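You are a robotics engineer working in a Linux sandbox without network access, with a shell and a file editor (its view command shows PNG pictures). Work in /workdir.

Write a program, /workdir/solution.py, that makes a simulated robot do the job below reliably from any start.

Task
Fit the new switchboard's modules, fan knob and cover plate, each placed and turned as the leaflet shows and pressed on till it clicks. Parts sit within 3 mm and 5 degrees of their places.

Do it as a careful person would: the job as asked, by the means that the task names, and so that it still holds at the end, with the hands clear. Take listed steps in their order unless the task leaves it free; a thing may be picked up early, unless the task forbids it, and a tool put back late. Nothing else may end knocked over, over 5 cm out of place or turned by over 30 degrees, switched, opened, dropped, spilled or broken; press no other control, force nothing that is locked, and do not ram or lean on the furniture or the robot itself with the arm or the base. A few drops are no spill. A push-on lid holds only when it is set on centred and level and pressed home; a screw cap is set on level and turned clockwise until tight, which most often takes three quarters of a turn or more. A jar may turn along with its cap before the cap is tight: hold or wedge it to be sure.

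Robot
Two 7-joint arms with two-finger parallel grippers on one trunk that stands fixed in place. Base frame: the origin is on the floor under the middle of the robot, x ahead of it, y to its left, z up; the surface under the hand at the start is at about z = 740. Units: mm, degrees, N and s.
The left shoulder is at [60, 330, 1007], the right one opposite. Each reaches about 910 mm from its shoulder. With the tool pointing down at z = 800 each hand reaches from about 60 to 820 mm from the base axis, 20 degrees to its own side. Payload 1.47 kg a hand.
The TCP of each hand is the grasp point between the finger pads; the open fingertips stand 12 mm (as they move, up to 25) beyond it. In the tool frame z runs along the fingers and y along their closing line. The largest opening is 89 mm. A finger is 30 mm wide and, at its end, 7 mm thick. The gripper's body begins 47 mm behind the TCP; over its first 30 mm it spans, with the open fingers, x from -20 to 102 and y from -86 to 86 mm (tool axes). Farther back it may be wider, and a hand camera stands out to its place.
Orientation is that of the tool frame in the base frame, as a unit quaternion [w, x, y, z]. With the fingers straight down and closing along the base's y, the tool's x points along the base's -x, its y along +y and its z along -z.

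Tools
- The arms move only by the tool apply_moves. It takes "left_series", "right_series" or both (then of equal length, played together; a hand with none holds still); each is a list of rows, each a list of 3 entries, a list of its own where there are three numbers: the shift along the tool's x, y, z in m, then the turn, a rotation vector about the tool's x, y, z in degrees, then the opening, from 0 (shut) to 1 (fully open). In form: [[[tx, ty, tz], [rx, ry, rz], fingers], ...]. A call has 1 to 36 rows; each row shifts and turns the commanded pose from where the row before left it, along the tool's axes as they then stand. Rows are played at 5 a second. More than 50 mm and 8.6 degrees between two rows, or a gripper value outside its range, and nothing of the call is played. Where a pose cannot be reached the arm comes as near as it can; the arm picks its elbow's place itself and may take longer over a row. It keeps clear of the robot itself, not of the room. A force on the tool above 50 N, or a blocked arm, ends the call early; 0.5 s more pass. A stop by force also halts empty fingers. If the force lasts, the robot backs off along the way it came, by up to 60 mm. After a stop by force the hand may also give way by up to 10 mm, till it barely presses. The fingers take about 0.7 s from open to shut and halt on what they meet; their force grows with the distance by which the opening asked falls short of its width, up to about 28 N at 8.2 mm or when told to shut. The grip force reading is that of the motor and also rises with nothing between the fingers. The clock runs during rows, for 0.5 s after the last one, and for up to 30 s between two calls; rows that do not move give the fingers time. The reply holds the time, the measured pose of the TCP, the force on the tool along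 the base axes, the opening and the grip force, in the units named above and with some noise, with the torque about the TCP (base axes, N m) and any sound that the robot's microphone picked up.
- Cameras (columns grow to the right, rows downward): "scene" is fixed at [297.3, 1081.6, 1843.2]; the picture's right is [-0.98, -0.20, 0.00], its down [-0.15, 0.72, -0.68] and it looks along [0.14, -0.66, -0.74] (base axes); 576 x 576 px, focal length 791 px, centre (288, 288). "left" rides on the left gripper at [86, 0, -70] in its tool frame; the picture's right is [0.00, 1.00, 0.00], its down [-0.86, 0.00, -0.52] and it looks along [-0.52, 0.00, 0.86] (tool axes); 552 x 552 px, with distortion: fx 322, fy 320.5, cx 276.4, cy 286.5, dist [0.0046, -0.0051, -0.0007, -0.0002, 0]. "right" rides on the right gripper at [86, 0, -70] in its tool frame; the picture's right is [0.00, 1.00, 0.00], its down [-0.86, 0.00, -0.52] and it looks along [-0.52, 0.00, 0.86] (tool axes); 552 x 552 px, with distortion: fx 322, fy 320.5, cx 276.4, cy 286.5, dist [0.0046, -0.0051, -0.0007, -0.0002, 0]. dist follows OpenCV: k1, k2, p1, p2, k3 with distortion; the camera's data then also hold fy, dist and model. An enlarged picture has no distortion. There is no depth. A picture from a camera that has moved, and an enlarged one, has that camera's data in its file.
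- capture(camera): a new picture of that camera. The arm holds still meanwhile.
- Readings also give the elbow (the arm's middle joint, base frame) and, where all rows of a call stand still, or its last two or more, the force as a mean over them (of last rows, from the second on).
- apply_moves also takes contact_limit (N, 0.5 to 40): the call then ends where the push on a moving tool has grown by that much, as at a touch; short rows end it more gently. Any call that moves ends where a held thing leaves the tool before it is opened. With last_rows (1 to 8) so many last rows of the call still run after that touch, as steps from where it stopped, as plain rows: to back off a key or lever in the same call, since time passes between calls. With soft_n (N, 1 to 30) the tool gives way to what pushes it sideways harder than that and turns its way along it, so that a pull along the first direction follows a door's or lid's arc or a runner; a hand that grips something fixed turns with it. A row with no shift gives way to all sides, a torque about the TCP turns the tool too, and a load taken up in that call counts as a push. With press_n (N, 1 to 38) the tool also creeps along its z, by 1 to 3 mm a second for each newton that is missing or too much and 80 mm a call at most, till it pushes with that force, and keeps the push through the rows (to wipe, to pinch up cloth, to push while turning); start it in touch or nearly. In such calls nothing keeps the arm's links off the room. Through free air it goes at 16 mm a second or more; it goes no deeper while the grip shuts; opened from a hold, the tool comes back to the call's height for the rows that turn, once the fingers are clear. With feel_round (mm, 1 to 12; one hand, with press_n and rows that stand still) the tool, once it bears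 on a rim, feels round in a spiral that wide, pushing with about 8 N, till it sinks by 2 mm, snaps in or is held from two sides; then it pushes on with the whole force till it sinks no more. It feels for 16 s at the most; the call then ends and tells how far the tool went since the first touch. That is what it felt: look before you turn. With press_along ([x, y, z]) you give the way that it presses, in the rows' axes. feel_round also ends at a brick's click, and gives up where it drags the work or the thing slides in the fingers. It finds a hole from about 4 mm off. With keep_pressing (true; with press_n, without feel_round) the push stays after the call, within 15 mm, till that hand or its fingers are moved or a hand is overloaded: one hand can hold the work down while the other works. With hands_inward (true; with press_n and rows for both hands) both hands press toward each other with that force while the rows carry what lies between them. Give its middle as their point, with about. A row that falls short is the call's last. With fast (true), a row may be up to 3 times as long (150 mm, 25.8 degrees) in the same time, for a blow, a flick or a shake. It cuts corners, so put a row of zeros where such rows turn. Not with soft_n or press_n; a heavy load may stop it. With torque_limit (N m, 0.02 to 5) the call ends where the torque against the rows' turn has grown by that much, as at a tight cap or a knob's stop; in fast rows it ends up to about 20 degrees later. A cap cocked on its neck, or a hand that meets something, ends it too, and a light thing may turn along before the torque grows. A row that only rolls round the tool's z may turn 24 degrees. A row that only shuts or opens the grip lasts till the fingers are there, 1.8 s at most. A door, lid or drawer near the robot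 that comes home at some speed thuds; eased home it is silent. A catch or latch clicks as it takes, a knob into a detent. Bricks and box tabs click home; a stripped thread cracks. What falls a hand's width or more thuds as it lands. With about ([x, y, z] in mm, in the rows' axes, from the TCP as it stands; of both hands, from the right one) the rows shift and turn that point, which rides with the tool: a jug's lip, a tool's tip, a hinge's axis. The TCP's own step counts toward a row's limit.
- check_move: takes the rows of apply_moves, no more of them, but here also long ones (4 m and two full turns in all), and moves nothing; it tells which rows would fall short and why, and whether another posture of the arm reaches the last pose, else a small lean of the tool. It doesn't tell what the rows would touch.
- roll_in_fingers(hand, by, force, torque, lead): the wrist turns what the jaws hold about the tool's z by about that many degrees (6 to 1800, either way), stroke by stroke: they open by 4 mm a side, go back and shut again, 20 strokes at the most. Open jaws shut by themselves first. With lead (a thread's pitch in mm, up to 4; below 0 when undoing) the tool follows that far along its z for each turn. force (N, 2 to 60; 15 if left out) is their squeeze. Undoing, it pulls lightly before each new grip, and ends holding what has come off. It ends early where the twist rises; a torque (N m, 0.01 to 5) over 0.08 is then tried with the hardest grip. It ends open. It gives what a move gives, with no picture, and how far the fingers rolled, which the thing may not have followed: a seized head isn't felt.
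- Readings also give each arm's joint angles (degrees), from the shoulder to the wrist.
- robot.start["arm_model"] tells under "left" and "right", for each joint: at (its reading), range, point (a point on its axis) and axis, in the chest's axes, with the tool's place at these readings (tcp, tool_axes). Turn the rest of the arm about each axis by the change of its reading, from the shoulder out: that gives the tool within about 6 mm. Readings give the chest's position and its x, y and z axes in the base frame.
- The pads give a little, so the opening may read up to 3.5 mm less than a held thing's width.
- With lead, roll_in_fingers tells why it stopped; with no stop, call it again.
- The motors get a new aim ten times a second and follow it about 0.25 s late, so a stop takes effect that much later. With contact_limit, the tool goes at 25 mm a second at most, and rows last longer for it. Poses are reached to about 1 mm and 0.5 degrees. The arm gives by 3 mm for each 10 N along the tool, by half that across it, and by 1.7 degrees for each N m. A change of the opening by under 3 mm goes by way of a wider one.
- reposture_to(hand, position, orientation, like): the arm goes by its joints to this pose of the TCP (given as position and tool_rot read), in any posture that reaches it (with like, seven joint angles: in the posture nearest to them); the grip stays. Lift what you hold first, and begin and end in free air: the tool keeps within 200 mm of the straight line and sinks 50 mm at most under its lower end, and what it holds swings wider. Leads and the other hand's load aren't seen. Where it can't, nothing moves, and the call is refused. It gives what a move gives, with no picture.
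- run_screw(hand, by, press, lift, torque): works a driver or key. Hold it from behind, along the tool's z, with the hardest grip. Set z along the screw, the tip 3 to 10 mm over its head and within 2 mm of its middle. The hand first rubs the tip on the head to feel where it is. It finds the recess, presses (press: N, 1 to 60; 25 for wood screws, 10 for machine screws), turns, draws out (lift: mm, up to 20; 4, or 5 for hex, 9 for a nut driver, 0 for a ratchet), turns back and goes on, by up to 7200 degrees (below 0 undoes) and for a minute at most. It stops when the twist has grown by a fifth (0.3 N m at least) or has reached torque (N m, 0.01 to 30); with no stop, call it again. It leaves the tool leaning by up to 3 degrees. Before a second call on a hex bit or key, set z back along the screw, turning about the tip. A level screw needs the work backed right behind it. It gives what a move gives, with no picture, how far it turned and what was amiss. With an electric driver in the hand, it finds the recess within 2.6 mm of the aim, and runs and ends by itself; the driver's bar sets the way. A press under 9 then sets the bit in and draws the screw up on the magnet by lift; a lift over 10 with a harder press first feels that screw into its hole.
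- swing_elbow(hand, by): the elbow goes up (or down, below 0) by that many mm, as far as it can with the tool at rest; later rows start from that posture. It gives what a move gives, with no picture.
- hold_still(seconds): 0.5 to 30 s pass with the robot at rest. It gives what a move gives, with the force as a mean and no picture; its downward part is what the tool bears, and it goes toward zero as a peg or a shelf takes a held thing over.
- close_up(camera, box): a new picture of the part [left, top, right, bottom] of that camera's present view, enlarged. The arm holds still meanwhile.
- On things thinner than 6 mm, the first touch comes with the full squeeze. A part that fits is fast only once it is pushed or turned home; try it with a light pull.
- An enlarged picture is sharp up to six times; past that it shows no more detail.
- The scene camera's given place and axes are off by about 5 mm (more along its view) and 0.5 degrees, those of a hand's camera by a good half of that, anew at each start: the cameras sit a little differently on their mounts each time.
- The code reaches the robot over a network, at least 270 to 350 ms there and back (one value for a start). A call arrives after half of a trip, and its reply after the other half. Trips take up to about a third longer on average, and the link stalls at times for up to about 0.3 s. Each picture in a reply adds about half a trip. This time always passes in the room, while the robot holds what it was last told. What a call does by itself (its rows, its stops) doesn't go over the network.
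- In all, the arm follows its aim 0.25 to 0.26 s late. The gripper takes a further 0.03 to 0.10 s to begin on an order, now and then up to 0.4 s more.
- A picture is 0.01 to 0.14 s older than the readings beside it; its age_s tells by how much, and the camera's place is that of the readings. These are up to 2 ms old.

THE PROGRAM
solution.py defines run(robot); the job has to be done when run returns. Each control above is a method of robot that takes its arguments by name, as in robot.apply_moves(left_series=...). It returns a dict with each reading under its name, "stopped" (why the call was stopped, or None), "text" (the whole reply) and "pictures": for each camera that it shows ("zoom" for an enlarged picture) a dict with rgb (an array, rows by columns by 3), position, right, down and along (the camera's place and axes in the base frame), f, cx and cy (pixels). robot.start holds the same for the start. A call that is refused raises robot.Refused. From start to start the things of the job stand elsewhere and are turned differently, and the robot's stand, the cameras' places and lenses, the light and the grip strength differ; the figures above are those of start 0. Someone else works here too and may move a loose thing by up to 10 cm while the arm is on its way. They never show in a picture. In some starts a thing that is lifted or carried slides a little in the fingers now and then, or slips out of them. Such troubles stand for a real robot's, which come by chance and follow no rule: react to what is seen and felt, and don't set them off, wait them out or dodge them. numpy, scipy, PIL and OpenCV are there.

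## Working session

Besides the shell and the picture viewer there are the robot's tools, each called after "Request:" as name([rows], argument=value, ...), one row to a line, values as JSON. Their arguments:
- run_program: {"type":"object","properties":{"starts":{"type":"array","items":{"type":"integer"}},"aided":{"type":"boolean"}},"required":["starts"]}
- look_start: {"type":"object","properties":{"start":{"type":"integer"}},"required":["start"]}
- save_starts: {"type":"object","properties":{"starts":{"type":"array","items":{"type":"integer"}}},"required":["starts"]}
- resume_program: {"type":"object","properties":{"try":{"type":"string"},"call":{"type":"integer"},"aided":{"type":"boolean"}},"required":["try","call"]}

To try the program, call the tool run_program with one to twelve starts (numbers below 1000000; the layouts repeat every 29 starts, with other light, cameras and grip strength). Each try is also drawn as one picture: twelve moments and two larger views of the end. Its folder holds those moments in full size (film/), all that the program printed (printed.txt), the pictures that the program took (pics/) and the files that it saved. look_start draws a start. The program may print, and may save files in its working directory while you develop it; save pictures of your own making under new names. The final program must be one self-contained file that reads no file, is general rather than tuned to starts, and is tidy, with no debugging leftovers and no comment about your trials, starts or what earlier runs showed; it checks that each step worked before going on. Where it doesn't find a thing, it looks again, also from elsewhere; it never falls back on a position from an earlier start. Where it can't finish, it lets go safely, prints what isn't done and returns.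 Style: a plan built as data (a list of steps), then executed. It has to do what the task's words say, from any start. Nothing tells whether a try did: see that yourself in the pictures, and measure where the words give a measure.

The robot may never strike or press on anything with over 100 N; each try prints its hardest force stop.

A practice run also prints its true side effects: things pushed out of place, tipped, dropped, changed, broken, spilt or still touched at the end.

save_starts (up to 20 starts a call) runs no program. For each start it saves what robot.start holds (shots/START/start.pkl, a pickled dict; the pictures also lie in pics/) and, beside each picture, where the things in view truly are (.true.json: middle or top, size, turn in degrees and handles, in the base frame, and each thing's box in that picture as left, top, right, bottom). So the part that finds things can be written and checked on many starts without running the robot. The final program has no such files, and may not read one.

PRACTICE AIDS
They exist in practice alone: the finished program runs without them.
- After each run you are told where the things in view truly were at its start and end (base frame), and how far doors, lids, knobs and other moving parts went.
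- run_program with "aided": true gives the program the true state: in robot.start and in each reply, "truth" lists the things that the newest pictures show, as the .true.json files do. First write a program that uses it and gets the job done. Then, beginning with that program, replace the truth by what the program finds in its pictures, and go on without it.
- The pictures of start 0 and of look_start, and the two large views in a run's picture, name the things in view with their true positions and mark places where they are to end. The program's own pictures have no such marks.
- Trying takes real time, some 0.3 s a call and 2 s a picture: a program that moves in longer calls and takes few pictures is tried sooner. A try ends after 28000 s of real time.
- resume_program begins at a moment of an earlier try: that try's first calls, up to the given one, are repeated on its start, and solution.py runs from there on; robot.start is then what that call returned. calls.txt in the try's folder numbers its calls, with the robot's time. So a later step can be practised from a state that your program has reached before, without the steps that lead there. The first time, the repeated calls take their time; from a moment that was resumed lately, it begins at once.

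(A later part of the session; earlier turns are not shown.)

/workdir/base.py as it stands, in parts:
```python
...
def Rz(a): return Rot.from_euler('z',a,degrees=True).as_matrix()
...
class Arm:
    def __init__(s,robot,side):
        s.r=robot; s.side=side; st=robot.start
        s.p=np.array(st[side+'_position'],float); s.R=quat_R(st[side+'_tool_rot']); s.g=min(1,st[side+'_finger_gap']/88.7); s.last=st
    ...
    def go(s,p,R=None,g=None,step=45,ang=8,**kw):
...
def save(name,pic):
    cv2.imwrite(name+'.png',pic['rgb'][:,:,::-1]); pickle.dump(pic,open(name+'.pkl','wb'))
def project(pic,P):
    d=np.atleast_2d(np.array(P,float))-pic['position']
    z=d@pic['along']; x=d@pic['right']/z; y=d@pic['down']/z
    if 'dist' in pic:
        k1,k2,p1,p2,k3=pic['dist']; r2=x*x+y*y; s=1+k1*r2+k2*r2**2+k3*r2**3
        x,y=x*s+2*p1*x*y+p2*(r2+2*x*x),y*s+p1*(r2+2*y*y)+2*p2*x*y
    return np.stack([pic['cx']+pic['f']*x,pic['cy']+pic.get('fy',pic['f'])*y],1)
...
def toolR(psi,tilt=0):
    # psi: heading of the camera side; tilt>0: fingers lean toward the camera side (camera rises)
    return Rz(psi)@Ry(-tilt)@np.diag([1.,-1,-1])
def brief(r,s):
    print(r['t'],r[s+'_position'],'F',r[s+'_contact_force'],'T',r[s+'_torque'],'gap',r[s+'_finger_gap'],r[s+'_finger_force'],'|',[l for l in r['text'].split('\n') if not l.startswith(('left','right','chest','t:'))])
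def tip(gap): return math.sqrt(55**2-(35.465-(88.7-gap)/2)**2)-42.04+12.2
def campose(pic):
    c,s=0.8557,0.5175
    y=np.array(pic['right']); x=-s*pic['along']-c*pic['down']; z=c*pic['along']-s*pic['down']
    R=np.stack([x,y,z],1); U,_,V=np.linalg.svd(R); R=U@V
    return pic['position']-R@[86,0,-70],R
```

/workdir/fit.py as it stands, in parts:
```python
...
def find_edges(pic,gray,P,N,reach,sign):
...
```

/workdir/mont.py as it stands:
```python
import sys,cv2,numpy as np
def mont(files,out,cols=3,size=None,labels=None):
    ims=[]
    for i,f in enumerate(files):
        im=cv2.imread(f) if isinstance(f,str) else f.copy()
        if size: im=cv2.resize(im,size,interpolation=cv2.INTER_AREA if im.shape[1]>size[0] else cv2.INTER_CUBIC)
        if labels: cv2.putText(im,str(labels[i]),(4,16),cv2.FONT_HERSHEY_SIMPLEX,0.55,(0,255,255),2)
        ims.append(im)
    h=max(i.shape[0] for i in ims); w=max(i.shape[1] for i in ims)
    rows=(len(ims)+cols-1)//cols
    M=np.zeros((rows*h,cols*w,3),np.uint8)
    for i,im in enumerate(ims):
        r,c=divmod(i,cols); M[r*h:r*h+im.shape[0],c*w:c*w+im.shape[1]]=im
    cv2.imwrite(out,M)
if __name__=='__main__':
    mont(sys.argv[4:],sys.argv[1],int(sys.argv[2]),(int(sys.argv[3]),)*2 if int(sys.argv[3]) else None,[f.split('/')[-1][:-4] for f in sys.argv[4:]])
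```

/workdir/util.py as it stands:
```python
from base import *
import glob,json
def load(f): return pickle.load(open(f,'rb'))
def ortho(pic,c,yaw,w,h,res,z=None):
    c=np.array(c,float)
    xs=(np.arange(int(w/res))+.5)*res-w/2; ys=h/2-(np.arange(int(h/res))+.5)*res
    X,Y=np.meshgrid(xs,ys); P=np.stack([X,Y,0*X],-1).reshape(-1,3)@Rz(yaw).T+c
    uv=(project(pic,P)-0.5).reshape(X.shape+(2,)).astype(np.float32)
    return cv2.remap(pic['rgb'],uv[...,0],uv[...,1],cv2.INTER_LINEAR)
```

```bash
cd /workdir; cat runs/008*/printed.txt | head -5; cat >> fit.py <<'E'
def model(g=(22.5,20,34.5,41)):
    pitch,w,row,l=g; P=[];N=[]
    for y,spans in ((row,[(0,1),(1,1),(2,1),(3,1),(4,2)]),(-row,[(0,1),(1,2),(3,1),(4,1),(5,1)])):
        for a,n in spans:
            cx=(a+n/2-3)*pitch; hw=(w+(n-1)*pitch)/2
            for s in (-1,1):
                for t in np.linspace(-.8,.8,8): P.append([cx+s*hw,y+t*l/2,0]); N.append([s,0,0])
                for t in np.linspace(-.7,.7,4*n): P.append([cx+t*hw,y+s*l/2,0]); N.append([0,s,0])
    return np.array(P),np.array(N,float)
def cam(p,c):
    B=np.stack([p['right'],p['down'],p['along']],1); B2=B@Rot.from_rotvec(c[3:6],degrees=True).as_matrix()
    q=dict(p); q['position']=p['position']+B@c[:3]; q['right'],q['down'],q['along']=B2.T; return q
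def fitbox(p,y):
    P0,N0=model()
    for reach in (8,4):
        uv,n,st=find_edges(p,p['rgb'].mean(2),P0@Rz(y[3]).T+y[:3],N0@Rz(y[3]).T,reach,1); ok=st>8
        f=lambda y:((project(p,P0@Rz(y[3]).T+y[:3])-uv)*n).sum(1)[ok]
        y=least_squares(f,y,loss='soft_l1',f_scale=.5).x
    return y,np.median(abs(f(y)))
E
python3 - <<'E'
from fit import *
x=np.load('tmp/cal0.npy')
for i in range(7): print(fitbox(cam(load(f'runs/008_start0/a{i}.pkl'),x[:6]),x[6:10]))
E
```

```text
3.8 cmd [ 443.7 -131.2 1058.1] read [0. 0. 0.] cam [ 1.   -0.08 -0.5 ] [-0.    0.   -0.05] [0. 0. 0.]
8.7 cmd [590.  70. 880.] read [-0.6  0.5  1. ] cam [ 0.23  0.53 -0.09] [-0.14  0.07 -0.12] [-0.16  0.16 -0.16]
10.6 cmd [590.  70. 880.] read [-1.   0.4  0.5] cam [ 0.09  0.41 -0.27] [-0.15  0.08 -0.08] [-0.24  0.08 -0.16]
23.3 cmd [590.  70. 880.] read [-1.   0.3  0.5] cam [ 0.09  0.42 -0.18] [-0.15  0.08 -0.08] [-0.24  0.08 -0.16]
26.2 cmd [590.  70. 880.] read [ 1.1 -1.2  0.1] cam [ 1.87 -0.1  -0.36] [-0.16  0.05 -0.11] [-0.24  0.08 -0.16]
(array([587.34268724,  71.52046763, 793.27533375, -91.01796143]), np.float64(0.2631564013508273))
(array([587.35956448,  71.51114654, 793.37046543, -91.01103559]), np.float64(0.24379651118068899))
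(array([587.37834988,  71.55541509, 793.3423287 , -91.03627339]), np.float64(0.25659160945103043))
(array([587.38296965,  71.71943866, 793.17980153, -91.03654541]), np.float64(0.25605270196425467))
(array([587.48439884,  71.74553383, 793.24014154, -91.00838637]), np.float64(0.2643699238773828))
(array([587.29059005,  71.51343782, 793.29685228, -91.03149656]), np.float64(0.26034246114672005))
(array([587.43582532,  71.76961699, 793.50660473, -91.02464512]), np.float64(0.2553959711464894))
```

```bash
cd /workdir; cat base.py > solution.py; cat >> solution.py <<'E'
def run(robot):
    R=Arm(robot,'right')
    def cmp(tag,r):
        pic=robot.close_up(camera='right',box=[200,150,350,300])['pictures']['zoom']; p,Rm=campose(pic)
        print(tag,r['t'],'read',(r['right_position']-R.p).round(1),'cam',(p-R.p).round(2),Rot.from_matrix(Rm@R.R.T).as_rotvec(degrees=True).round(2))
    cmp('go',R.go([560,-100,900],toolR(90)))
    for i in range(4): cmp('zero',R.go(R.p))
    for i in range(6): cmp('x.2',R.go(R.p+[.2,0,0]))
    for i in range(5): cmp('z2',R.go(R.p+[0,0,-2]))
    for i in range(4): cmp('z2c',R.go(R.p+[0,0,-2],contact_limit=5))
    for i in range(3): cmp('grip',R.go(R.p,g=.5+.1*i))
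    for i in range(5): cmp('x1',R.go(R.p+[(-1)**i,0,0]))
E
```

```text
(no output)
```

Request:
run_program(starts=[0])

```text
start 0: the program ran to its end; ended at 45 s after 56 calls; force stops 0; side effects: none; picture: runs/009_start0/film.png
truly, at the start (base frame, mm): grid box middle [586.0, 72.0, 767.0], turned -91.0 degrees; rocker module middle [470.0, -213.0, 760.0], turned 107.0 degrees; rocker module middle [395.0, -403.0, 756.0], turned 128.0 degrees; rocker module middle [544.0, -173.0, 760.0], turned -155.0 degrees; rocker module middle [747.0, -398.0, 756.0], turned -40.0 degrees; regulator module middle [624.0, -177.0, 764.0], turned -26.0 degrees; indicator module middle [371.0, -194.0, 756.0], turned 30.0 degrees; socket module middle [608.0, -284.0, 759.0], turned 9.0 degrees; power module middle [729.0, -311.0, 756.0], turned 142.0 degrees; charger module middle [433.0, 59.0, 755.0], turned -126.0 degrees; blank module middle [523.0, -339.0, 759.0], turned 149.0 degrees; fan knob middle [720.0, -84.0, 747.0], turned 173.0 degrees; cover plate middle [519.0, 429.0, 756.0], turned -162.0 degrees; module tray middle [565.0, -240.0, 745.0], turned -90.0 degrees; cover tray middle [541.0, 376.0, 746.0], turned -84.0 degrees
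truly, at the end (base frame, mm): grid box middle [586.0, 72.0, 767.0], turned -91.0 degrees; rocker module middle [470.0, -213.0, 760.0], turned 107.0 degrees; rocker module middle [544.0, -173.0, 760.0], turned -155.0 degrees; rocker module middle [747.0, -398.0, 756.0], turned -40.0 degrees; regulator module middle [624.0, -177.0, 764.0], turned -26.0 degrees; indicator module middle [371.0, -194.0, 756.0], turned 30.0 degrees; socket module middle [608.0, -284.0, 759.0], turned 9.0 degrees; power module middle [729.0, -311.0, 756.0], turned 142.0 degrees; charger module middle [433.0, 59.0, 755.0], turned -126.0 degrees; blank module middle [523.0, -339.0, 759.0], turned 149.0 degrees; fan knob middle [720.0, -84.0, 747.0], turned 173.0 degrees; cover plate middle [519.0, 429.0, 756.0], turned -162.0 degrees; module tray middle [565.0, -240.0, 745.0], turned -90.0 degrees; switchboard leaflet middle [878.0, 48.0, 873.0], turned -98.0 degrees; cover tray middle [541.0, 376.0, 746.0], turned -84.0 degrees
go 3.1 read [-0.2  0.2 -1. ] cam [ 0.64  0.34 -1.61] [-0.13  0.16  0.02]
zero 4.6 read [-0.7  0.4 -1.1] cam [ 0.55  0.46 -1.53] [-0.12  0.14  0.08]
zero 6.1 read [-0.7  0.4 -1.2] cam [ 0.55  0.46 -1.53] [-0.12  0.14  0.08]
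zero 7.7 read [-0.7  0.4 -1.2] cam [ 0.54  0.46 -1.53] [-0.12  0.15  0.08]
zero 9.1 read [-0.7  0.3 -1.2] cam [ 0.53  0.46 -1.53] [-0.12  0.14  0.07]
x.2 10.6 read [-0.9  0.3 -1.2] cam [ 0.34  0.46 -1.53] [-0.12  0.15  0.08]
x.2 12.1 read [-0.   0.7 -0.8] cam [ 0.97  0.86 -1.63] [-0.12  0.14  0.09]
x.2 13.6 read [-0.4  0.6 -0.9] cam [ 0.67  0.86 -1.53] [-0.12  0.14  0.09]
x.2 15.2 read [ 0.7  0.8 -0.8] cam [ 1.66  1.06 -1.53] [-0.11  0.13  0.08]
x.2 16.7 read [ 0.4  0.8 -1. ] cam [ 1.36  1.06 -1.53] [-0.12  0.14  0.08]
x.2 18.2 read [ 0.2  0.9 -1. ] cam [ 1.16  1.06 -1.63] [-0.12  0.14  0.08]
z2 19.7 read [ 0.3 -0.3 -0.1] cam [ 1.31 -0.03 -0.94] [-0.11  0.15  0.07]
z2 21.2 read [-0.6 -0.5 -0.3] cam [ 0.58 -0.16 -0.91] [-0.13  0.13  0.09]
z2 22.7 read [-0.2 -0.1 -0.6] cam [ 0.75 -0.04 -1.13] [-0.12  0.14  0.08]
z2 24.2 read [-0.3 -0.2 -0.4] cam [ 0.86 -0.04 -0.83] [-0.12  0.13  0.08]
z2 25.6 read [-0.2  0.  -0.4] cam [ 0.73 -0.13 -0.84] [-0.11  0.14  0.07]
z2c 27.1 read [-0.3 -0.3 -0.4] cam [ 0.75 -0.06 -0.91] [-0.13  0.14  0.09]
z2c 28.7 read [-0.3 -0.3 -0.4] cam [ 0.83  0.04 -0.7 ] [-0.13  0.15  0.07]
z2c 30.2 read [-0.4  0.8 -0.1] cam [ 0.88  1.14 -0.71] [-0.13  0.14  0.1 ]
z2c 31.8 read [-0.1 -0.3 -0.2] cam [ 1.03  0.14 -0.61] [-0.13  0.16  0.08]
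grip 33.7 read [-0.1 -0.3  0. ] cam [ 1.04  0.15 -0.42] [-0.12  0.15  0.08]
grip 35.4 read [-0.1 -0.3  0. ] cam [ 1.04  0.15 -0.42] [-0.12  0.15  0.08]
grip 37.1 read [-0.1 -0.3  0. ] cam [ 1.04  0.15 -0.42] [-0.12  0.15  0.08]
x1 38.6 read [-0.   0.1  0.1] cam [ 0.84  0.04 -0.31] [-0.13  0.14  0.07]
x1 40.1 read [-0.  -0.1 -0.9] cam [ 1.27  1.15 -1.12] [-0.12  0.15  0.1 ]
x1 41.6 read [ 0.4 -0.1 -0.5] cam [ 1.52  0.35 -1.12] [-0.12  0.14  0.07]
x1 43.1 read [ 0.3  0.9 -0.5] cam [ 1.44  0.96 -1.03] [-0.11  0.14  0.07]
x1 44.6 read [ 0.4  0.  -0.6] cam [ 1.54  0.04 -1.2 ] [-0.13  0.15  0.08]
```

```bash
cd /workdir; cat runs/009*/printed.txt | head -12
```

```text
go 3.1 read [-0.2  0.2 -1. ] cam [ 0.64  0.34 -1.61] [-0.13  0.16  0.02]
zero 4.6 read [-0.7  0.4 -1.1] cam [ 0.55  0.46 -1.53] [-0.12  0.14  0.08]
zero 6.1 read [-0.7  0.4 -1.2] cam [ 0.55  0.46 -1.53] [-0.12  0.14  0.08]
zero 7.7 read [-0.7  0.4 -1.2] cam [ 0.54  0.46 -1.53] [-0.12  0.15  0.08]
zero 9.1 read [-0.7  0.3 -1.2] cam [ 0.53  0.46 -1.53] [-0.12  0.14  0.07]
x.2 10.6 read [-0.9  0.3 -1.2] cam [ 0.34  0.46 -1.53] [-0.12  0.15  0.08]
x.2 12.1 read [-0.   0.7 -0.8] cam [ 0.97  0.86 -1.63] [-0.12  0.14  0.09]
x.2 13.6 read [-0.4  0.6 -0.9] cam [ 0.67  0.86 -1.53] [-0.12  0.14  0.09]
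x.2 15.2 read [ 0.7  0.8 -0.8] cam [ 1.66  1.06 -1.53] [-0.11  0.13  0.08]
x.2 16.7 read [ 0.4  0.8 -1. ] cam [ 1.36  1.06 -1.53] [-0.12  0.14  0.08]
x.2 18.2 read [ 0.2  0.9 -1. ] cam [ 1.16  1.06 -1.63] [-0.12  0.14  0.08]
z2 19.7 read [ 0.3 -0.3 -0.1] cam [ 1.31 -0.03 -0.94] [-0.11  0.15  0.07]
```

```bash
cd /workdir; cat base.py > solution.py; cat >> solution.py <<'E'
def run(robot):
    L=Arm(robot,'left'); R=Arm(robot,'right'); S='right'
    L.go([350,450,1000])
    R.go([470,-213,900],toolR(60)); R.go([470,-213,830],toolR(-73),g=60/88.7)
    R.go([470,-213,790],step=15); 
    r=robot.apply_moves(right_series=[[[0,0,0],[0,0,0],0]]); R.g=0; brief(r,S)
    r=R.go([470,-213,870],step=20); brief(r,S)
    save('held',robot.close_up(camera=S,box=[176,230,376,430])['pictures']['zoom'])
    R.go([520,-60,870],toolR(10))
    c=np.array([586.5,71.5,0]); Rb=Rz(-91)
    slot=c+Rb@[-56.25,34.5,0]
    R.go(slot+[0,0,870],toolR(89)); R.go(slot+[0,0,846])
    save('over',robot.close_up(camera=S,box=[176,230,376,430])['pictures']['zoom'])
    for d in [(0,0),(.7,0),(1.4,0),(2.1,0),(-.7,0),(-1.4,0),(-2.1,0),(0,.7),(0,1.4),(0,2.1),(0,-.7),(0,-1.4),(0,-2.1)]:
        q=slot+Rb@[d[0],d[1],0]
        r0=R.go(q+[0,0,843]); print(d,(Rb.T@(r0[S+'_position']-slot))[:2].round(1),end=' ')
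        r=R.go(q+[0,0,832],step=2,contact_limit=4); print((Rb.T@(r[S+'_position']-slot)).round(1),r[S+'_contact_force'],bool(r['stopped']))
        R.p=np.r_[q[:2],R.p[2]]; R.R=toolR(89)
        R.go(q+[0,0,846])
    save('over2',robot.close_up(camera=S,box=[176,230,376,430])['pictures']['zoom'])
E
```

```text
(no output)
```

Request:
run_program(starts=[0])

```text
start 0: the program ran to its end; ended at 74 s after 51 calls; force stops 0; side effects: module switch is still touched; picture: runs/010_start0/film.png
truly, at the start (base frame, mm): grid box middle [586.0, 72.0, 767.0], turned -91.0 degrees; rocker module middle [470.0, -213.0, 760.0], turned 107.0 degrees; rocker module middle [395.0, -403.0, 756.0], turned 128.0 degrees; rocker module middle [544.0, -173.0, 760.0], turned -155.0 degrees; rocker module middle [747.0, -398.0, 756.0], turned -40.0 degrees; regulator module middle [624.0, -177.0, 764.0], turned -26.0 degrees; indicator module middle [371.0, -194.0, 756.0], turned 30.0 degrees; socket module middle [608.0, -284.0, 759.0], turned 9.0 degrees; power module middle [729.0, -311.0, 756.0], turned 142.0 degrees; charger module middle [433.0, 59.0, 755.0], turned -126.0 degrees; blank module middle [523.0, -339.0, 759.0], turned 149.0 degrees; fan knob middle [720.0, -84.0, 747.0], turned 173.0 degrees; cover plate middle [519.0, 429.0, 756.0], turned -162.0 degrees; module tray middle [565.0, -240.0, 745.0], turned -90.0 degrees; cover tray middle [541.0, 376.0, 746.0], turned -84.0 degrees
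truly, at the end (base frame, mm): grid box middle [586.0, 72.0, 767.0], turned -91.0 degrees; rocker module middle [615.0, 118.0, 815.0], turned -95.0 degrees; rocker module middle [395.0, -403.0, 756.0], turned 128.0 degrees; rocker module middle [544.0, -173.0, 760.0], turned -155.0 degrees; regulator module middle [624.0, -177.0, 764.0], turned -26.0 degrees; indicator module middle [371.0, -194.0, 756.0], turned 30.0 degrees; socket module middle [608.0, -284.0, 759.0], turned 9.0 degrees; charger module middle [433.0, 59.0, 755.0], turned -126.0 degrees; blank module middle [523.0, -339.0, 759.0], turned 149.0 degrees; fan knob middle [720.0, -84.0, 747.0], turned 173.0 degrees; cover plate middle [519.0, 429.0, 756.0], turned -162.0 degrees; switchboard leaflet middle [878.0, 48.0, 873.0], turned -98.0 degrees; cover tray middle [541.0, 376.0, 746.0], turned -84.0 degrees; module tray middle [565.0, -240.0, 745.0], turned -90.0 degrees
13.9 [470.4, -213.3, 790.1] F [0.6, -0.4, 1.1] T [-0.02, -0.01, -0.01] gap 44.3 27.5 | []
15.5 [468.7, -213.7, 868.6] F [-0.5, 0.1, -0.3] T [-0.01, -0.01, 0.04] gap 44.3 27.5 | []
(0, 0) [ 7.4 -4.9] [  8.2  -4.8 840. ] [-0.3, -0.6, -0.2] True
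(0.7, 0) [ 9.3 -5.6] [  9.1  -4.6 840.2] [-0.2, 0.1, 0.7] True
(1.4, 0) [ 8.9 -4.9] [  8.8  -4.7 840. ] [-0.1, 0.0, 0.8] True
(2.1, 0) [10.  -5.7] [  9.3  -5.  840.1] [0.4, 0.7, 0.9] True
(-0.7, 0) [ 7.4 -5.5] [  6.7  -4.3 840. ] [0.3, 1.3, 0.8] True
(-1.4, 0) [ 5.6 -4.7] [  6.4  -4.3 840.1] [0.3, -0.1, 1.0] True
(-2.1, 0) [ 5.2 -4.7] [  5.3  -4.6 840.1] [0.3, -0.3, 0.3] True
(0, 0.7) [ 7.4 -4.1] [  7.3  -4.  840. ] [-0.1, 0.6, 0.4] True
(0, 1.4) [ 7.3 -3.4] [  8.1  -2.6 840.2] [-0.3, 0.1, -0.1] True
(0, 2.1) [ 7.7 -2.8] [  7.8  -2.9 840.1] [-0.4, -0.7, 0.9] True
(0, -0.7) [ 7.5 -5.8] [  7.4  -5.4 840.2] [-0.3, -0.9, 0.6] True
(0, -1.4) [ 7.5 -5.9] [  7.5  -6.  839.9] [-0.2, 0.9, 0.5] True
(0, -2.1) [ 8.5 -7.1] [  8.4  -7.  840.2] [-0.9, -0.6, -0.4] True
```

```bash
cd /workdir; cd runs/010*; python3 ../../mont.py ../../tmp/a.png 3 0 held.png over.png over2.png; tail -3 calls.txt
```

```text
49 72.7 s apply_moves
50 73.8 s apply_moves
51 74.1 s close_up
```

View /workdir/tmp/a.png

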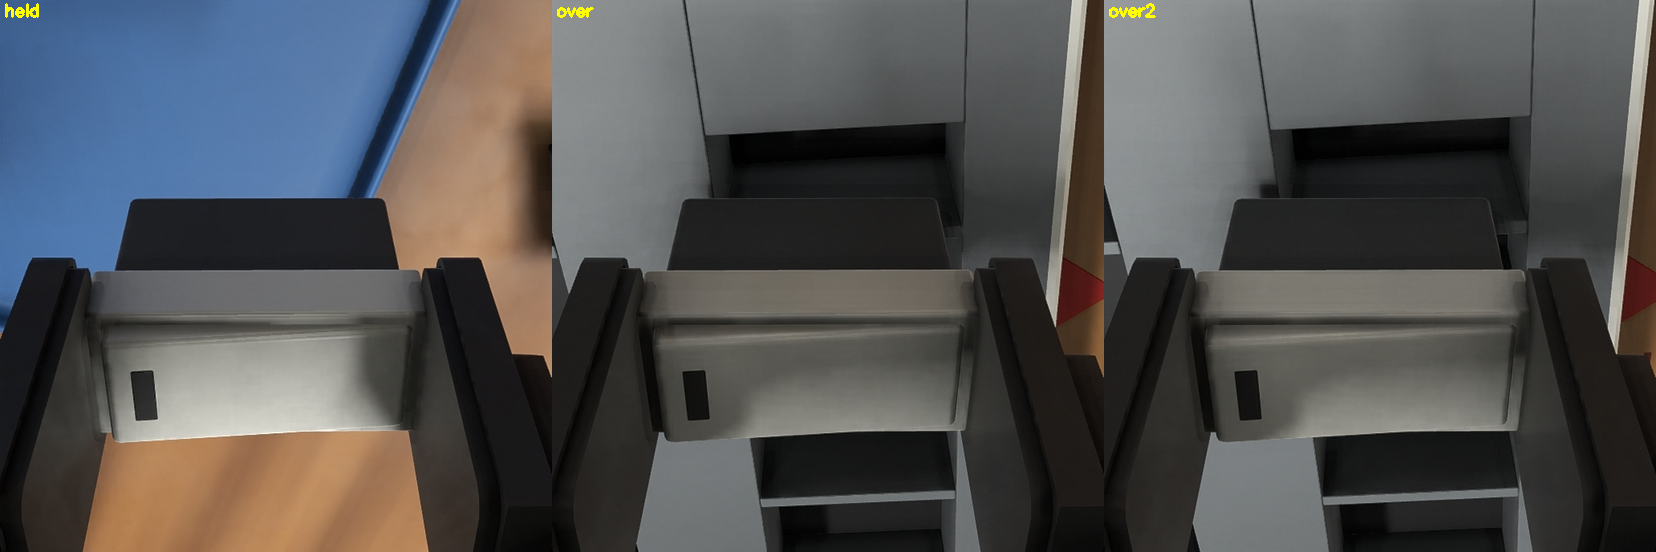

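```bash
cd /workdir; sed -i "s/slot=c+Rb@\[-56.25,34.5,0\]/slot=c+Rb@[11.25,34.5,0]/" solution.py
```

```text
(no output)
```

Request:
run_program(starts=[0])

```text
start 0: the program ran to its end; ended at 80 s after 51 calls; force stops 0; side effects: module switch is still touched; picture: runs/011_start0/film.png
truly, at the start (base frame, mm): grid box middle [586.0, 72.0, 767.0], turned -91.0 degrees; rocker module middle [470.0, -213.0, 760.0], turned 107.0 degrees; rocker module middle [395.0, -403.0, 756.0], turned 128.0 degrees; rocker module middle [544.0, -173.0, 760.0], turned -155.0 degrees; rocker module middle [747.0, -398.0, 756.0], turned -40.0 degrees; regulator module middle [624.0, -177.0, 764.0], turned -26.0 degrees; indicator module middle [371.0, -194.0, 756.0], turned 30.0 degrees; socket module middle [608.0, -284.0, 759.0], turned 9.0 degrees; power module middle [729.0, -311.0, 756.0], turned 142.0 degrees; charger module middle [433.0, 59.0, 755.0], turned -126.0 degrees; blank module middle [523.0, -339.0, 759.0], turned 149.0 degrees; fan knob middle [720.0, -84.0, 747.0], turned 173.0 degrees; cover plate middle [519.0, 429.0, 756.0], turned -162.0 degrees; module tray middle [565.0, -240.0, 745.0], turned -90.0 degrees; cover tray middle [541.0, 376.0, 746.0], turned -84.0 degrees
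truly, at the end (base frame, mm): grid box middle [586.0, 72.0, 767.0], turned -91.0 degrees; rocker module middle [618.0, 59.0, 817.0], turned -91.0 degrees; rocker module middle [395.0, -403.0, 756.0], turned 128.0 degrees; rocker module middle [544.0, -173.0, 760.0], turned -155.0 degrees; regulator module middle [624.0, -177.0, 764.0], turned -26.0 degrees; indicator module middle [371.0, -194.0, 756.0], turned 30.0 degrees; socket module middle [608.0, -284.0, 759.0], turned 9.0 degrees; power module middle [729.0, -311.0, 756.0], turned 142.0 degrees; charger module middle [433.0, 59.0, 755.0], turned -126.0 degrees; blank module middle [523.0, -339.0, 759.0], turned 149.0 degrees; fan knob middle [720.0, -84.0, 747.0], turned 173.0 degrees; cover plate middle [519.0, 429.0, 756.0], turned -162.0 degrees; switchboard leaflet middle [878.0, 48.0, 873.0], turned -98.0 degrees; module tray middle [565.0, -240.0, 745.0], turned -90.0 degrees; cover tray middle [541.0, 376.0, 746.0], turned -84.0 degrees
13.1 [470.7, -213.2, 790.1] F [0.6, 0.1, -0.1] T [-0.03, -0.02, -0.03] gap 44.6 28.1 | []
14.7 [468.9, -213.8, 870.0] F [-0.7, 0.0, -0.6] T [0.0, 0.01, 0.05] gap 44.6 27.4 | []
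(0, 0) [-0.2  0.5] [-4.000e-01 -5.000e-01  8.333e+02] [0.9, 0.5, 1.0] False
(0.7, 0) [ 0.7 -1.6] [-0.000e+00 -5.000e-01  8.341e+02] [1.1, 3.0, 0.4] False
(1.4, 0) [ 2.1 -0.5] [ 1.000e-01 -4.000e-01  8.337e+02] [1.8, 2.7, -0.1] True
(2.1, 0) [ 2.2 -0.9] [1.500e+00 1.000e-01 8.401e+02] [0.0, 0.4, 1.2] True
(-0.7, 0) [-0.9 -1.1] [-6.000e-01  2.000e-01  8.334e+02] [-0.5, -0.7, 1.4] False
(-1.4, 0) [-2.1  0.1] [-6.000e-01  2.000e-01  8.336e+02] [0.2, -2.3, 1.8] False
(-2.1, 0) [-2.1 -0.3] [-1.100e+00  2.000e-01  8.372e+02] [-0.4, -1.5, -0.3] True
(0, 0.7) [-0.5  1. ] [-4.000e-01  2.000e-01  8.338e+02] [-1.1, 0.6, 1.7] False
(0, 1.4) [-0.4  1.9] [-9.000e-01  5.000e-01  8.384e+02] [-0.2, -0.3, -0.3] True
(0, 2.1) [-0.6  1.2] [-1.000e+00  5.000e-01  8.386e+02] [-1.2, 0.0, -0.1] True
(0, -0.7) [-0.4 -1.8] [-5.000e-01 -6.000e-01  8.338e+02] [2.8, 0.3, 2.4] False
(0, -1.4) [-0.8 -0.6] [-5.00e-01 -5.00e-01  8.34e+02] [-0.2, -0.1, 0.7] False
(0, -2.1) [ 0.7 -2.1] [ 3.000e-01 -1.000e+00  8.357e+02] [2.8, 1.6, -2.2] True
```

```bash
cd /workdir; cat base.py > solution.py; cat >> solution.py <<'E'
np.set_printoptions(suppress=True)
def run(robot):
    L=Arm(robot,'left'); R=Arm(robot,'right'); S='right'
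    c=np.array([586.5,71.5,0]); Rb=Rz(-91)
    def grip(A,g):
        r=robot.apply_moves(**{A.side+'_series':[[[0,0,0],[0,0,0],g]]}); A.g=g; brief(r,A.side); return r
    def shot(A,n): save(n,robot.close_up(camera=A.side,box=[176,210,376,410])['pictures']['zoom'])
    def pick(p,psi,w,z):
        R.go([p[0],p[1],880],toolR(30)); R.go([p[0],p[1],840],toolR(psi),g=(w+15)/88.7); R.go([p[0],p[1],z],step=15); grip(R,0); R.go([p[0],p[1],880],step=20)
        R.go([540,-50,880],toolR(10))
    L.go([350,450,1000])
    R.go([470,-213,900],toolR(100))
    # A: held to the end
    pick([470,-213],-73,45,790.5)
    slot=c+Rb@[11.25,34.5,0]
    R.go(slot+[0,0,870],toolR(89)); R.go(slot+[0,0,843]); 
    for z in [836,830,826,824,822,821,820,819,818,817,816,815,814,813]:
        r=R.go(slot+[0,0,z],step=2); print(z,end=' '); brief(r,S)
        if r[S+'_contact_force'][2]>30: break
    shot(R,'a0')
    R.go(slot+[0,0,819],step=2); r=R.go(slot+[0,0,823],step=1); brief(r,S); R.go(slot+[0,0,819],step=2)
    grip(R,55/88.7); R.go(slot+[0,0,880]); shot(R,'a1')
    # B: regulator released half way, pressed
    pick([624,-177],-26,45,790.5)
    slot=c+Rb@[45,34.5,0]
    R.go(slot+[0,0,870],toolR(-91)); R.go(slot+[0,0,843]); 
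    r=R.go(slot+[0,0,829],step=2,contact_limit=10); brief(r,S)
    grip(R,55/88.7); shot(R,'b0'); R.go(slot+[0,0,880]); shot(R,'b1'); robot.capture(camera=S)
    grip(R,0.2); R.go(slot+[0,0,850]); 
    r=R.go(slot+[0,0,815],step=3,contact_limit=3); brief(r,S)
    z0=R.p[2]
    for dz in range(1,14):
        r=R.go(slot+[0,0,z0-dz],step=2); print(z0-dz,end=' '); brief(r,S)
        if r[S+'_contact_force'][2]>25: break
    R.go(slot+[0,0,880]); grip(R,1); shot(R,'b2')
    # C: knob
    pick([720,-84],-7,27,770)
    shot(R,'c0')
    R.go(slot+[0,0,870],toolR(89)); R.go(slot+[0,0,846]); shot(R,'c1')
    for z in [842,840,838,836,835,834,833,832,831,830,829,828,827]:
        r=R.go(slot+[0,0,z],step=2); print(z,end=' '); brief(r,S)
        if r[S+'_contact_force'][2]>25: break
    R.go(R.p+[0,0,4]); grip(R,.45); R.go(slot+[0,0,880]); shot(R,'c2'); robot.capture(camera=S)
E
```

```text
(no output)
```

Request:
run_program(starts=[0])

```text
start 0: the program ran to its end; ended at 131 s after 92 calls; force stops 0; side effects: none; picture: runs/012_start0/film.png
truly, at the start (base frame, mm): grid box middle [586.0, 72.0, 767.0], turned -91.0 degrees; rocker module middle [470.0, -213.0, 760.0], turned 107.0 degrees; rocker module middle [395.0, -403.0, 756.0], turned 128.0 degrees; rocker module middle [544.0, -173.0, 760.0], turned -155.0 degrees; rocker module middle [747.0, -398.0, 756.0], turned -40.0 degrees; regulator module middle [624.0, -177.0, 764.0], turned -26.0 degrees; indicator module middle [371.0, -194.0, 756.0], turned 30.0 degrees; socket module middle [608.0, -284.0, 759.0], turned 9.0 degrees; power module middle [729.0, -311.0, 756.0], turned 142.0 degrees; charger module middle [433.0, 59.0, 755.0], turned -126.0 degrees; blank module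 middle [523.0, -339.0, 759.0], turned 149.0 degrees; fan knob middle [720.0, -84.0, 747.0], turned 173.0 degrees; cover plate middle [519.0, 429.0, 756.0], turned -162.0 degrees; module tray middle [565.0, -240.0, 745.0], turned -90.0 degrees; cover tray middle [541.0, 376.0, 746.0], turned -84.0 degrees
truly, at the end (base frame, mm): grid box middle [586.0, 72.0, 767.0], turned -91.0 degrees; rocker module middle [621.0, 60.0, 790.0], turned -91.0 degrees; rocker module middle [395.0, -403.0, 756.0], turned 128.0 degrees; rocker module middle [544.0, -173.0, 760.0], turned -155.0 degrees; regulator module middle [620.0, 26.0, 794.0], turned -91.0 degrees; indicator module middle [371.0, -194.0, 756.0], turned 30.0 degrees; socket module middle [608.0, -284.0, 759.0], turned 9.0 degrees; power module middle [729.0, -311.0, 756.0], turned 142.0 degrees; charger module middle [433.0, 59.0, 755.0], turned -126.0 degrees; blank module middle [523.0, -339.0, 759.0], turned 149.0 degrees; fan knob middle [620.0, 26.0, 811.0], turned -91.0 degrees; cover plate middle [519.0, 429.0, 756.0], turned -162.0 degrees; switchboard leaflet middle [879.0, 48.0, 873.0], turned -98.0 degrees; module tray middle [565.0, -240.0, 745.0], turned -90.0 degrees; cover tray middle [541.0, 376.0, 746.0], turned -84.0 degrees
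 0.1 | []
826.1 81.4 [619.3, 26.0, 829.1] F [-1.5, -0.3, 2.8] T [-0.05, -0.02, -0.04] gap 17.4 0.0 | []
825.1 82.5 [619.4, 26.0, 829.1] F [-2.1, -1.1, 4.6] T [-0.03, 0.08, -0.04] gap 17.4 0.0 | []
824.1 83.5 [619.4, 26.0, 829.1] F [-2.3, -0.3, 5.3] T [-0.06, 0.06, -0.05] gap 17.4 0.2 | []
823.1 84.5 [619.3, 26.0, 829.1] F [-1.2, 0.6, 6.7] T [-0.04, 0.06, -0.03] gap 17.4 0.1 | []
822.1 85.5 [619.5, 26.0, 829.1] F [-3.2, -1.2, 8.5] T [-0.09, 0.11, -0.04] gap 17.9 0.5 | []
821.1 86.5 [619.7, 25.8, 828.7] F [-4.8, -3.4, 10.5] T [-0.09, 0.2, -0.04] gap 17.9 1.2 | []
820.1 87.5 [619.8, 25.8, 828.6] F [-5.9, -2.7, 13.0] T [-0.12, 0.24, -0.03] gap 18.5 1.6 | []
819.1 88.6 [619.7, 25.8, 828.7] F [-3.8, -3.3, 12.7] T [-0.15, 0.22, 0.0] gap 18.0 1.3 | []
818.1 89.6 [619.7, 25.8, 828.7] F [-5.0, -3.4, 13.7] T [-0.14, 0.24, 0.01] gap 18.0 1.6 | []
817.1 90.6 [619.8, 25.9, 828.6] F [-5.1, -3.7, 15.3] T [-0.17, 0.23, -0.02] gap 18.0 1.4 | []
816.1 91.7 [620.0, 25.9, 828.6] F [-5.6, -4.7, 17.6] T [-0.2, 0.31, 0.02] gap 18.4 2.1 | []
94.3 [616.4, 24.3, 880.2] F [-0.4, -0.6, -0.2] T [-0.02, 0.0, 0.0] gap 88.4 0.1 | []
103.7 [719.7, -85.2, 771.2] F [0.2, 0.2, -0.1] T [0.02, 0.02, 0.02] gap 26.0 28.3 | []
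842 113.9 [619.1, 25.5, 842.2] F [1.2, 0.4, 1.1] T [0.02, -0.05, 0.01] gap 26.4 27.8 | []
840 115.0 [619.3, 25.6, 841.9] F [2.1, 2.1, 3.1] T [0.04, -0.04, 0.02] gap 26.4 28.2 | []
838 116.0 [619.4, 25.6, 839.0] F [2.9, 1.0, 1.0] T [0.06, -0.11, -0.04] gap 26.4 28.0 | []
836 117.0 [619.8, 25.8, 835.9] F [0.8, 0.8, 0.2] T [-0.03, -0.02, 0.02] gap 26.4 27.5 | []
835 118.0 [619.7, 25.8, 835.8] F [2.5, 0.6, 1.5] T [0.02, -0.05, 0.03] gap 26.4 27.5 | []
834 119.0 [620.0, 25.9, 834.6] F [2.2, 0.2, 1.8] T [-0.06, -0.01, -0.03] gap 26.4 27.6 | ['heard: snap']
833 120.0 [619.5, 25.7, 834.5] F [1.1, 0.8, 2.1] T [-0.01, 0.0, -0.04] gap 26.4 27.9 | ['heard: pop']
832 121.0 [619.6, 25.7, 834.5] F [-0.5, -0.6, 4.6] T [-0.05, 0.05, -0.04] gap 26.4 27.9 | []
831 122.0 [619.5, 25.7, 834.5] F [1.2, -0.1, 4.7] T [-0.05, 0.0, 0.01] gap 26.4 27.5 | []
830 123.0 [619.5, 25.7, 834.5] F [1.8, 0.8, 6.0] T [-0.07, 0.02, 0.0] gap 26.4 27.4 | []
829 124.0 [619.6, 25.8, 834.5] F [-0.8, -0.6, 8.2] T [-0.06, 0.13, 0.01] gap 26.4 27.6 | []
828 125.0 [619.6, 25.8, 834.5] F [-0.3, -0.8, 8.6] T [-0.06, 0.12, 0.02] gap 26.4 27.9 | []
827 126.1 [619.6, 25.8, 834.5] F [0.0, -2.7, 12.4] T [-0.06, 0.2, -0.02] gap 26.4 27.6 | []
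129.2 [619.5, 25.8, 834.5] F [-0.2, 0.4, -1.4] T [-0.01, 0.06, -0.03] gap 39.9 0.1 | []
```

```bash
cd /workdir; cd runs/012*; python3 ../../mont.py ../../tmp/a.png 4 400 a0.png a1.png b0.png b1.png b2.png c0.png c1.png c2.png; head -42 printed.txt | cut -c1-170
```

```text
14.9 [469.7, -213.5, 790.5] F [0.8, -0.3, -0.3] T [-0.01, -0.01, 0.02] gap 44.8 27.4 | []
836 27.0 [621.1, 59.6, 836.4] F [-1.1, -0.1, 0.1] T [-0.03, 0.02, -0.01] gap 44.8 27.4 | []
830 28.4 [621.1, 59.8, 832.9] F [-2.0, -0.9, 3.6] T [-0.03, 0.06, 0.02] gap 44.8 28.2 | []
826 29.7 [621.2, 59.8, 827.3] F [-0.8, -0.2, 1.9] T [-0.06, 0.02, 0.01] gap 44.8 27.9 | []
824 30.7 [621.1, 59.7, 826.8] F [0.7, 0.4, 3.3] T [-0.01, -0.05, -0.01] gap 44.8 28.0 | []
822 31.8 [621.1, 59.9, 826.3] F [-1.9, -1.0, 4.9] T [0.0, 0.05, -0.01] gap 44.8 28.1 | []
821 32.8 [621.2, 59.9, 826.0] F [-1.8, -1.8, 5.8] T [-0.08, 0.07, 0.02] gap 44.8 27.6 | []
820 33.9 [621.3, 59.8, 825.4] F [-2.7, -1.5, 7.9] T [-0.04, 0.09, 0.0] gap 44.8 27.3 | []
819 34.9 [621.3, 59.9, 825.0] F [-3.6, -2.2, 9.0] T [-0.09, 0.11, 0.0] gap 44.8 27.8 | []
818 35.9 [621.3, 60.0, 824.8] F [-2.5, -2.6, 8.7] T [-0.11, 0.09, -0.03] gap 44.8 27.5 | []
817 36.9 [621.4, 60.0, 824.5] F [-3.7, -1.8, 10.5] T [-0.08, 0.12, -0.01] gap 44.8 28.1 | []
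816 37.9 [621.1, 60.1, 823.3] F [-2.4, -1.9, 7.1] T [-0.07, 0.1, 0.01] gap 44.8 28.0 | []
815 38.9 [621.0, 60.0, 820.9] F [-1.7, -1.6, 7.4] T [-0.06, 0.08, 0.03] gap 44.8 27.9 | ['heard: snap']
814 39.9 [621.0, 60.0, 820.6] F [-1.8, -1.0, 8.7] T [-0.05, 0.08, 0.03] gap 44.8 27.8 | []
813 40.9 [621.1, 60.1, 820.5] F [-3.8, -2.6, 10.6] T [-0.16, 0.17, 0.03] gap 44.8 28.0 | []
44.4 [621.1, 60.0, 820.6] F [1.5, 1.2, -3.4] T [0.07, -0.09, 0.04] gap 44.8 27.9 | []
46.9 [621.1, 60.0, 819.1] F [0.0, -0.1, -0.6] T [-0.02, 0.02, -0.01] gap 55.7 0.1 | []
57.7 [624.3, -176.2, 789.4] F [0.3, -0.2, -0.4] T [-0.03, -0.05, 0.0] gap 44.9 27.8 | []
68.6 [620.6, 26.3, 839.3] F [-0.2, 0.1, -0.7] T [0.01, 0.01, -0.02] gap 44.4 27.5 | ["stopped in row 6 (right hand): the force on the tool changed by as much as was asked
70.6 [620.5, 26.3, 838.5] F [0.3, 0.2, 0.0] T [0.03, -0.03, -0.03] gap 55.6 0.1 | []
74.5 [619.5, 24.9, 879.3] F [0.2, 0.4, -0.6] T [-0.01, 0.0, -0.01] gap 17.4 0.0 | []
78.4 [621.2, 26.2, 829.1] F [0.0, 0.4, 1.0] T [-0.01, 0.02, -0.01] gap 17.4 0.1 | ['heard: snap', "stopped in row 9 (right hand): the force on the tool changed by as much
828.1 79.4 [619.1, 26.0, 829.2] F [-1.1, 0.6, 0.2] T [-0.04, 0.01, 0.0] gap 17.4 0.1 | []
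827.1 80.4 [619.3, 26.0, 829.1] F [-1.7, -0.5, 2.5] T [-0.01, 0.0, 0.0] gap 17.4 0.1 | []
826.1 81.4 [619.3, 26.0, 829.1] F [-1.5, -0.3, 2.8] T [-0.05, -0.02, -0.04] gap 17.4 0.0 | []
825.1 82.5 [619.4, 26.0, 829.1] F [-2.1, -1.1, 4.6] T [-0.03, 0.08, -0.04] gap 17.4 0.0 | []
824.1 83.5 [619.4, 26.0, 829.1] F [-2.3, -0.3, 5.3] T [-0.06, 0.06, -0.05] gap 17.4 0.2 | []
823.1 84.5 [619.3, 26.0, 829.1] F [-1.2, 0.6, 6.7] T [-0.04, 0.06, -0.03] gap 17.4 0.1 | []
822.1 85.5 [619.5, 26.0, 829.1] F [-3.2, -1.2, 8.5] T [-0.09, 0.11, -0.04] gap 17.9 0.5 | []
821.1 86.5 [619.7, 25.8, 828.7] F [-4.8, -3.4, 10.5] T [-0.09, 0.2, -0.04] gap 17.9 1.2 | []
820.1 87.5 [619.8, 25.8, 828.6] F [-5.9, -2.7, 13.0] T [-0.12, 0.24, -0.03] gap 18.5 1.6 | []
819.1 88.6 [619.7, 25.8, 828.7] F [-3.8, -3.3, 12.7] T [-0.15, 0.22, 0.0] gap 18.0 1.3 | []
818.1 89.6 [619.7, 25.8, 828.7] F [-5.0, -3.4, 13.7] T [-0.14, 0.24, 0.01] gap 18.0 1.6 | []
817.1 90.6 [619.8, 25.9, 828.6] F [-5.1, -3.7, 15.3] T [-0.17, 0.23, -0.02] gap 18.0 1.4 | []
816.1 91.7 [620.0, 25.9, 828.6] F [-5.6, -4.7, 17.6] T [-0.2, 0.31, 0.02] gap 18.4 2.1 | []
94.3 [616.4, 24.3, 880.2] F [-0.4, -0.6, -0.2] T [-0.02, 0.0, 0.0] gap 88.4 0.1 | []
103.7 [719.7, -85.2, 771.2] F [0.2, 0.2, -0.1] T [0.02, 0.02, 0.02] gap 26.0 28.3 | []
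842 113.9 [619.1, 25.5, 842.2] F [1.2, 0.4, 1.1] T [0.02, -0.05, 0.01] gap 26.4 27.8 | []
840 115.0 [619.3, 25.6, 841.9] F [2.1, 2.1, 3.1] T [0.04, -0.04, 0.02] gap 26.4 28.2 | []
838 116.0 [619.4, 25.6, 839.0] F [2.9, 1.0, 1.0] T [0.06, -0.11, -0.04] gap 26.4 28.0 | []
836 117.0 [619.8, 25.8, 835.9] F [0.8, 0.8, 0.2] T [-0.03, -0.02, 0.02] gap 26.4 27.5 | []
835 118.0 [619.7, 25.8, 835.8] F [2.5, 0.6, 1.5] T [0.02, -0.05, 0.03] gap 26.4 27.5 | []
```

View /workdir/tmp/a.png

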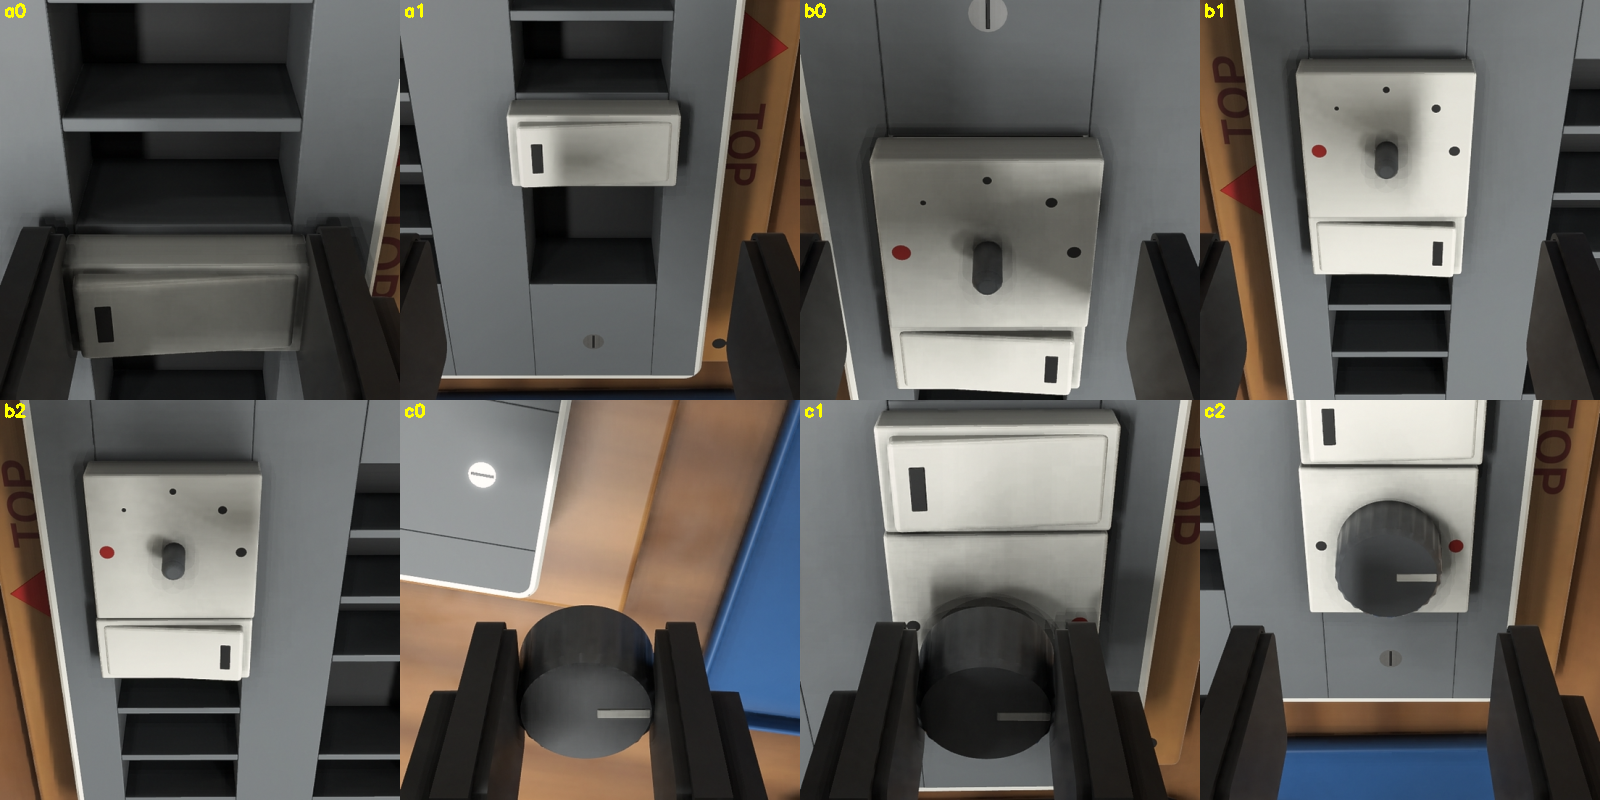

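```bash
cd /workdir; sed -i "s/s.side=side; st=robot.start/s.side=side; st=robot.hold_still(seconds=.5)/" base.py; sed -i "s/if not l.startswith(('left','right','chest','t:'))\])/if not l.startswith(('left','right','chest','t:','stopped in'))],'STOP' if r['stopped'] else '')/" base.py
cat >> base.py <<'E'
np.set_printoptions(suppress=True)
E
cat base.py > solution.py; cat >> solution.py <<'E'
def run(robot):
    L=Arm(robot,'left'); R=Arm(robot,'right'); S='right'
    c=np.array([586.5,71.5,0]); Rb=Rz(-91)
    def grip(A,g):
        r=robot.apply_moves(**{A.side+'_series':[[[0,0,0],[0,0,0],g]]}); A.g=g; brief(r,A.side); return r
    def shot(A,n): save(n,robot.close_up(camera=A.side,box=[176,210,376,410])['pictures']['zoom'])
    slot=c+Rb@[45,34.5,0]
    R.go(slot+[0,0,834],toolR(89),step=10); grip(R,0)
    for z in [835,836,838,840,842,844,846,848,852]:
        r=R.go(slot+[0,0,z],step=2); print(z,end=' '); brief(r,S)
    shot(R,'a0')
    r=R.go(slot+[0,0,839],step=2); brief(r,S); grip(R,.45); shot(R,'a1')
    R.go(slot+[0,0,860]); grip(R,0); r=R.go(slot+[0,0,830],step=3,contact_limit=2); brief(r,S)
    z0=R.p[2]
    for dz in range(1,12,2):
        r=R.go(slot+[0,0,z0-dz],step=2); print(z0-dz,end=' '); brief(r,S)
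    R.go(slot+[0,0,860]); grip(R,.45); shot(R,'a2')
    R.go(slot+[0,0,834],toolR(89),step=10); grip(R,0)
    for z in [835,836,838,840,842,844,846,848,852]:
        r=R.go(slot+[0,0,z],step=2); print(z,end=' '); brief(r,S)
E
```

```text
(no output)
```

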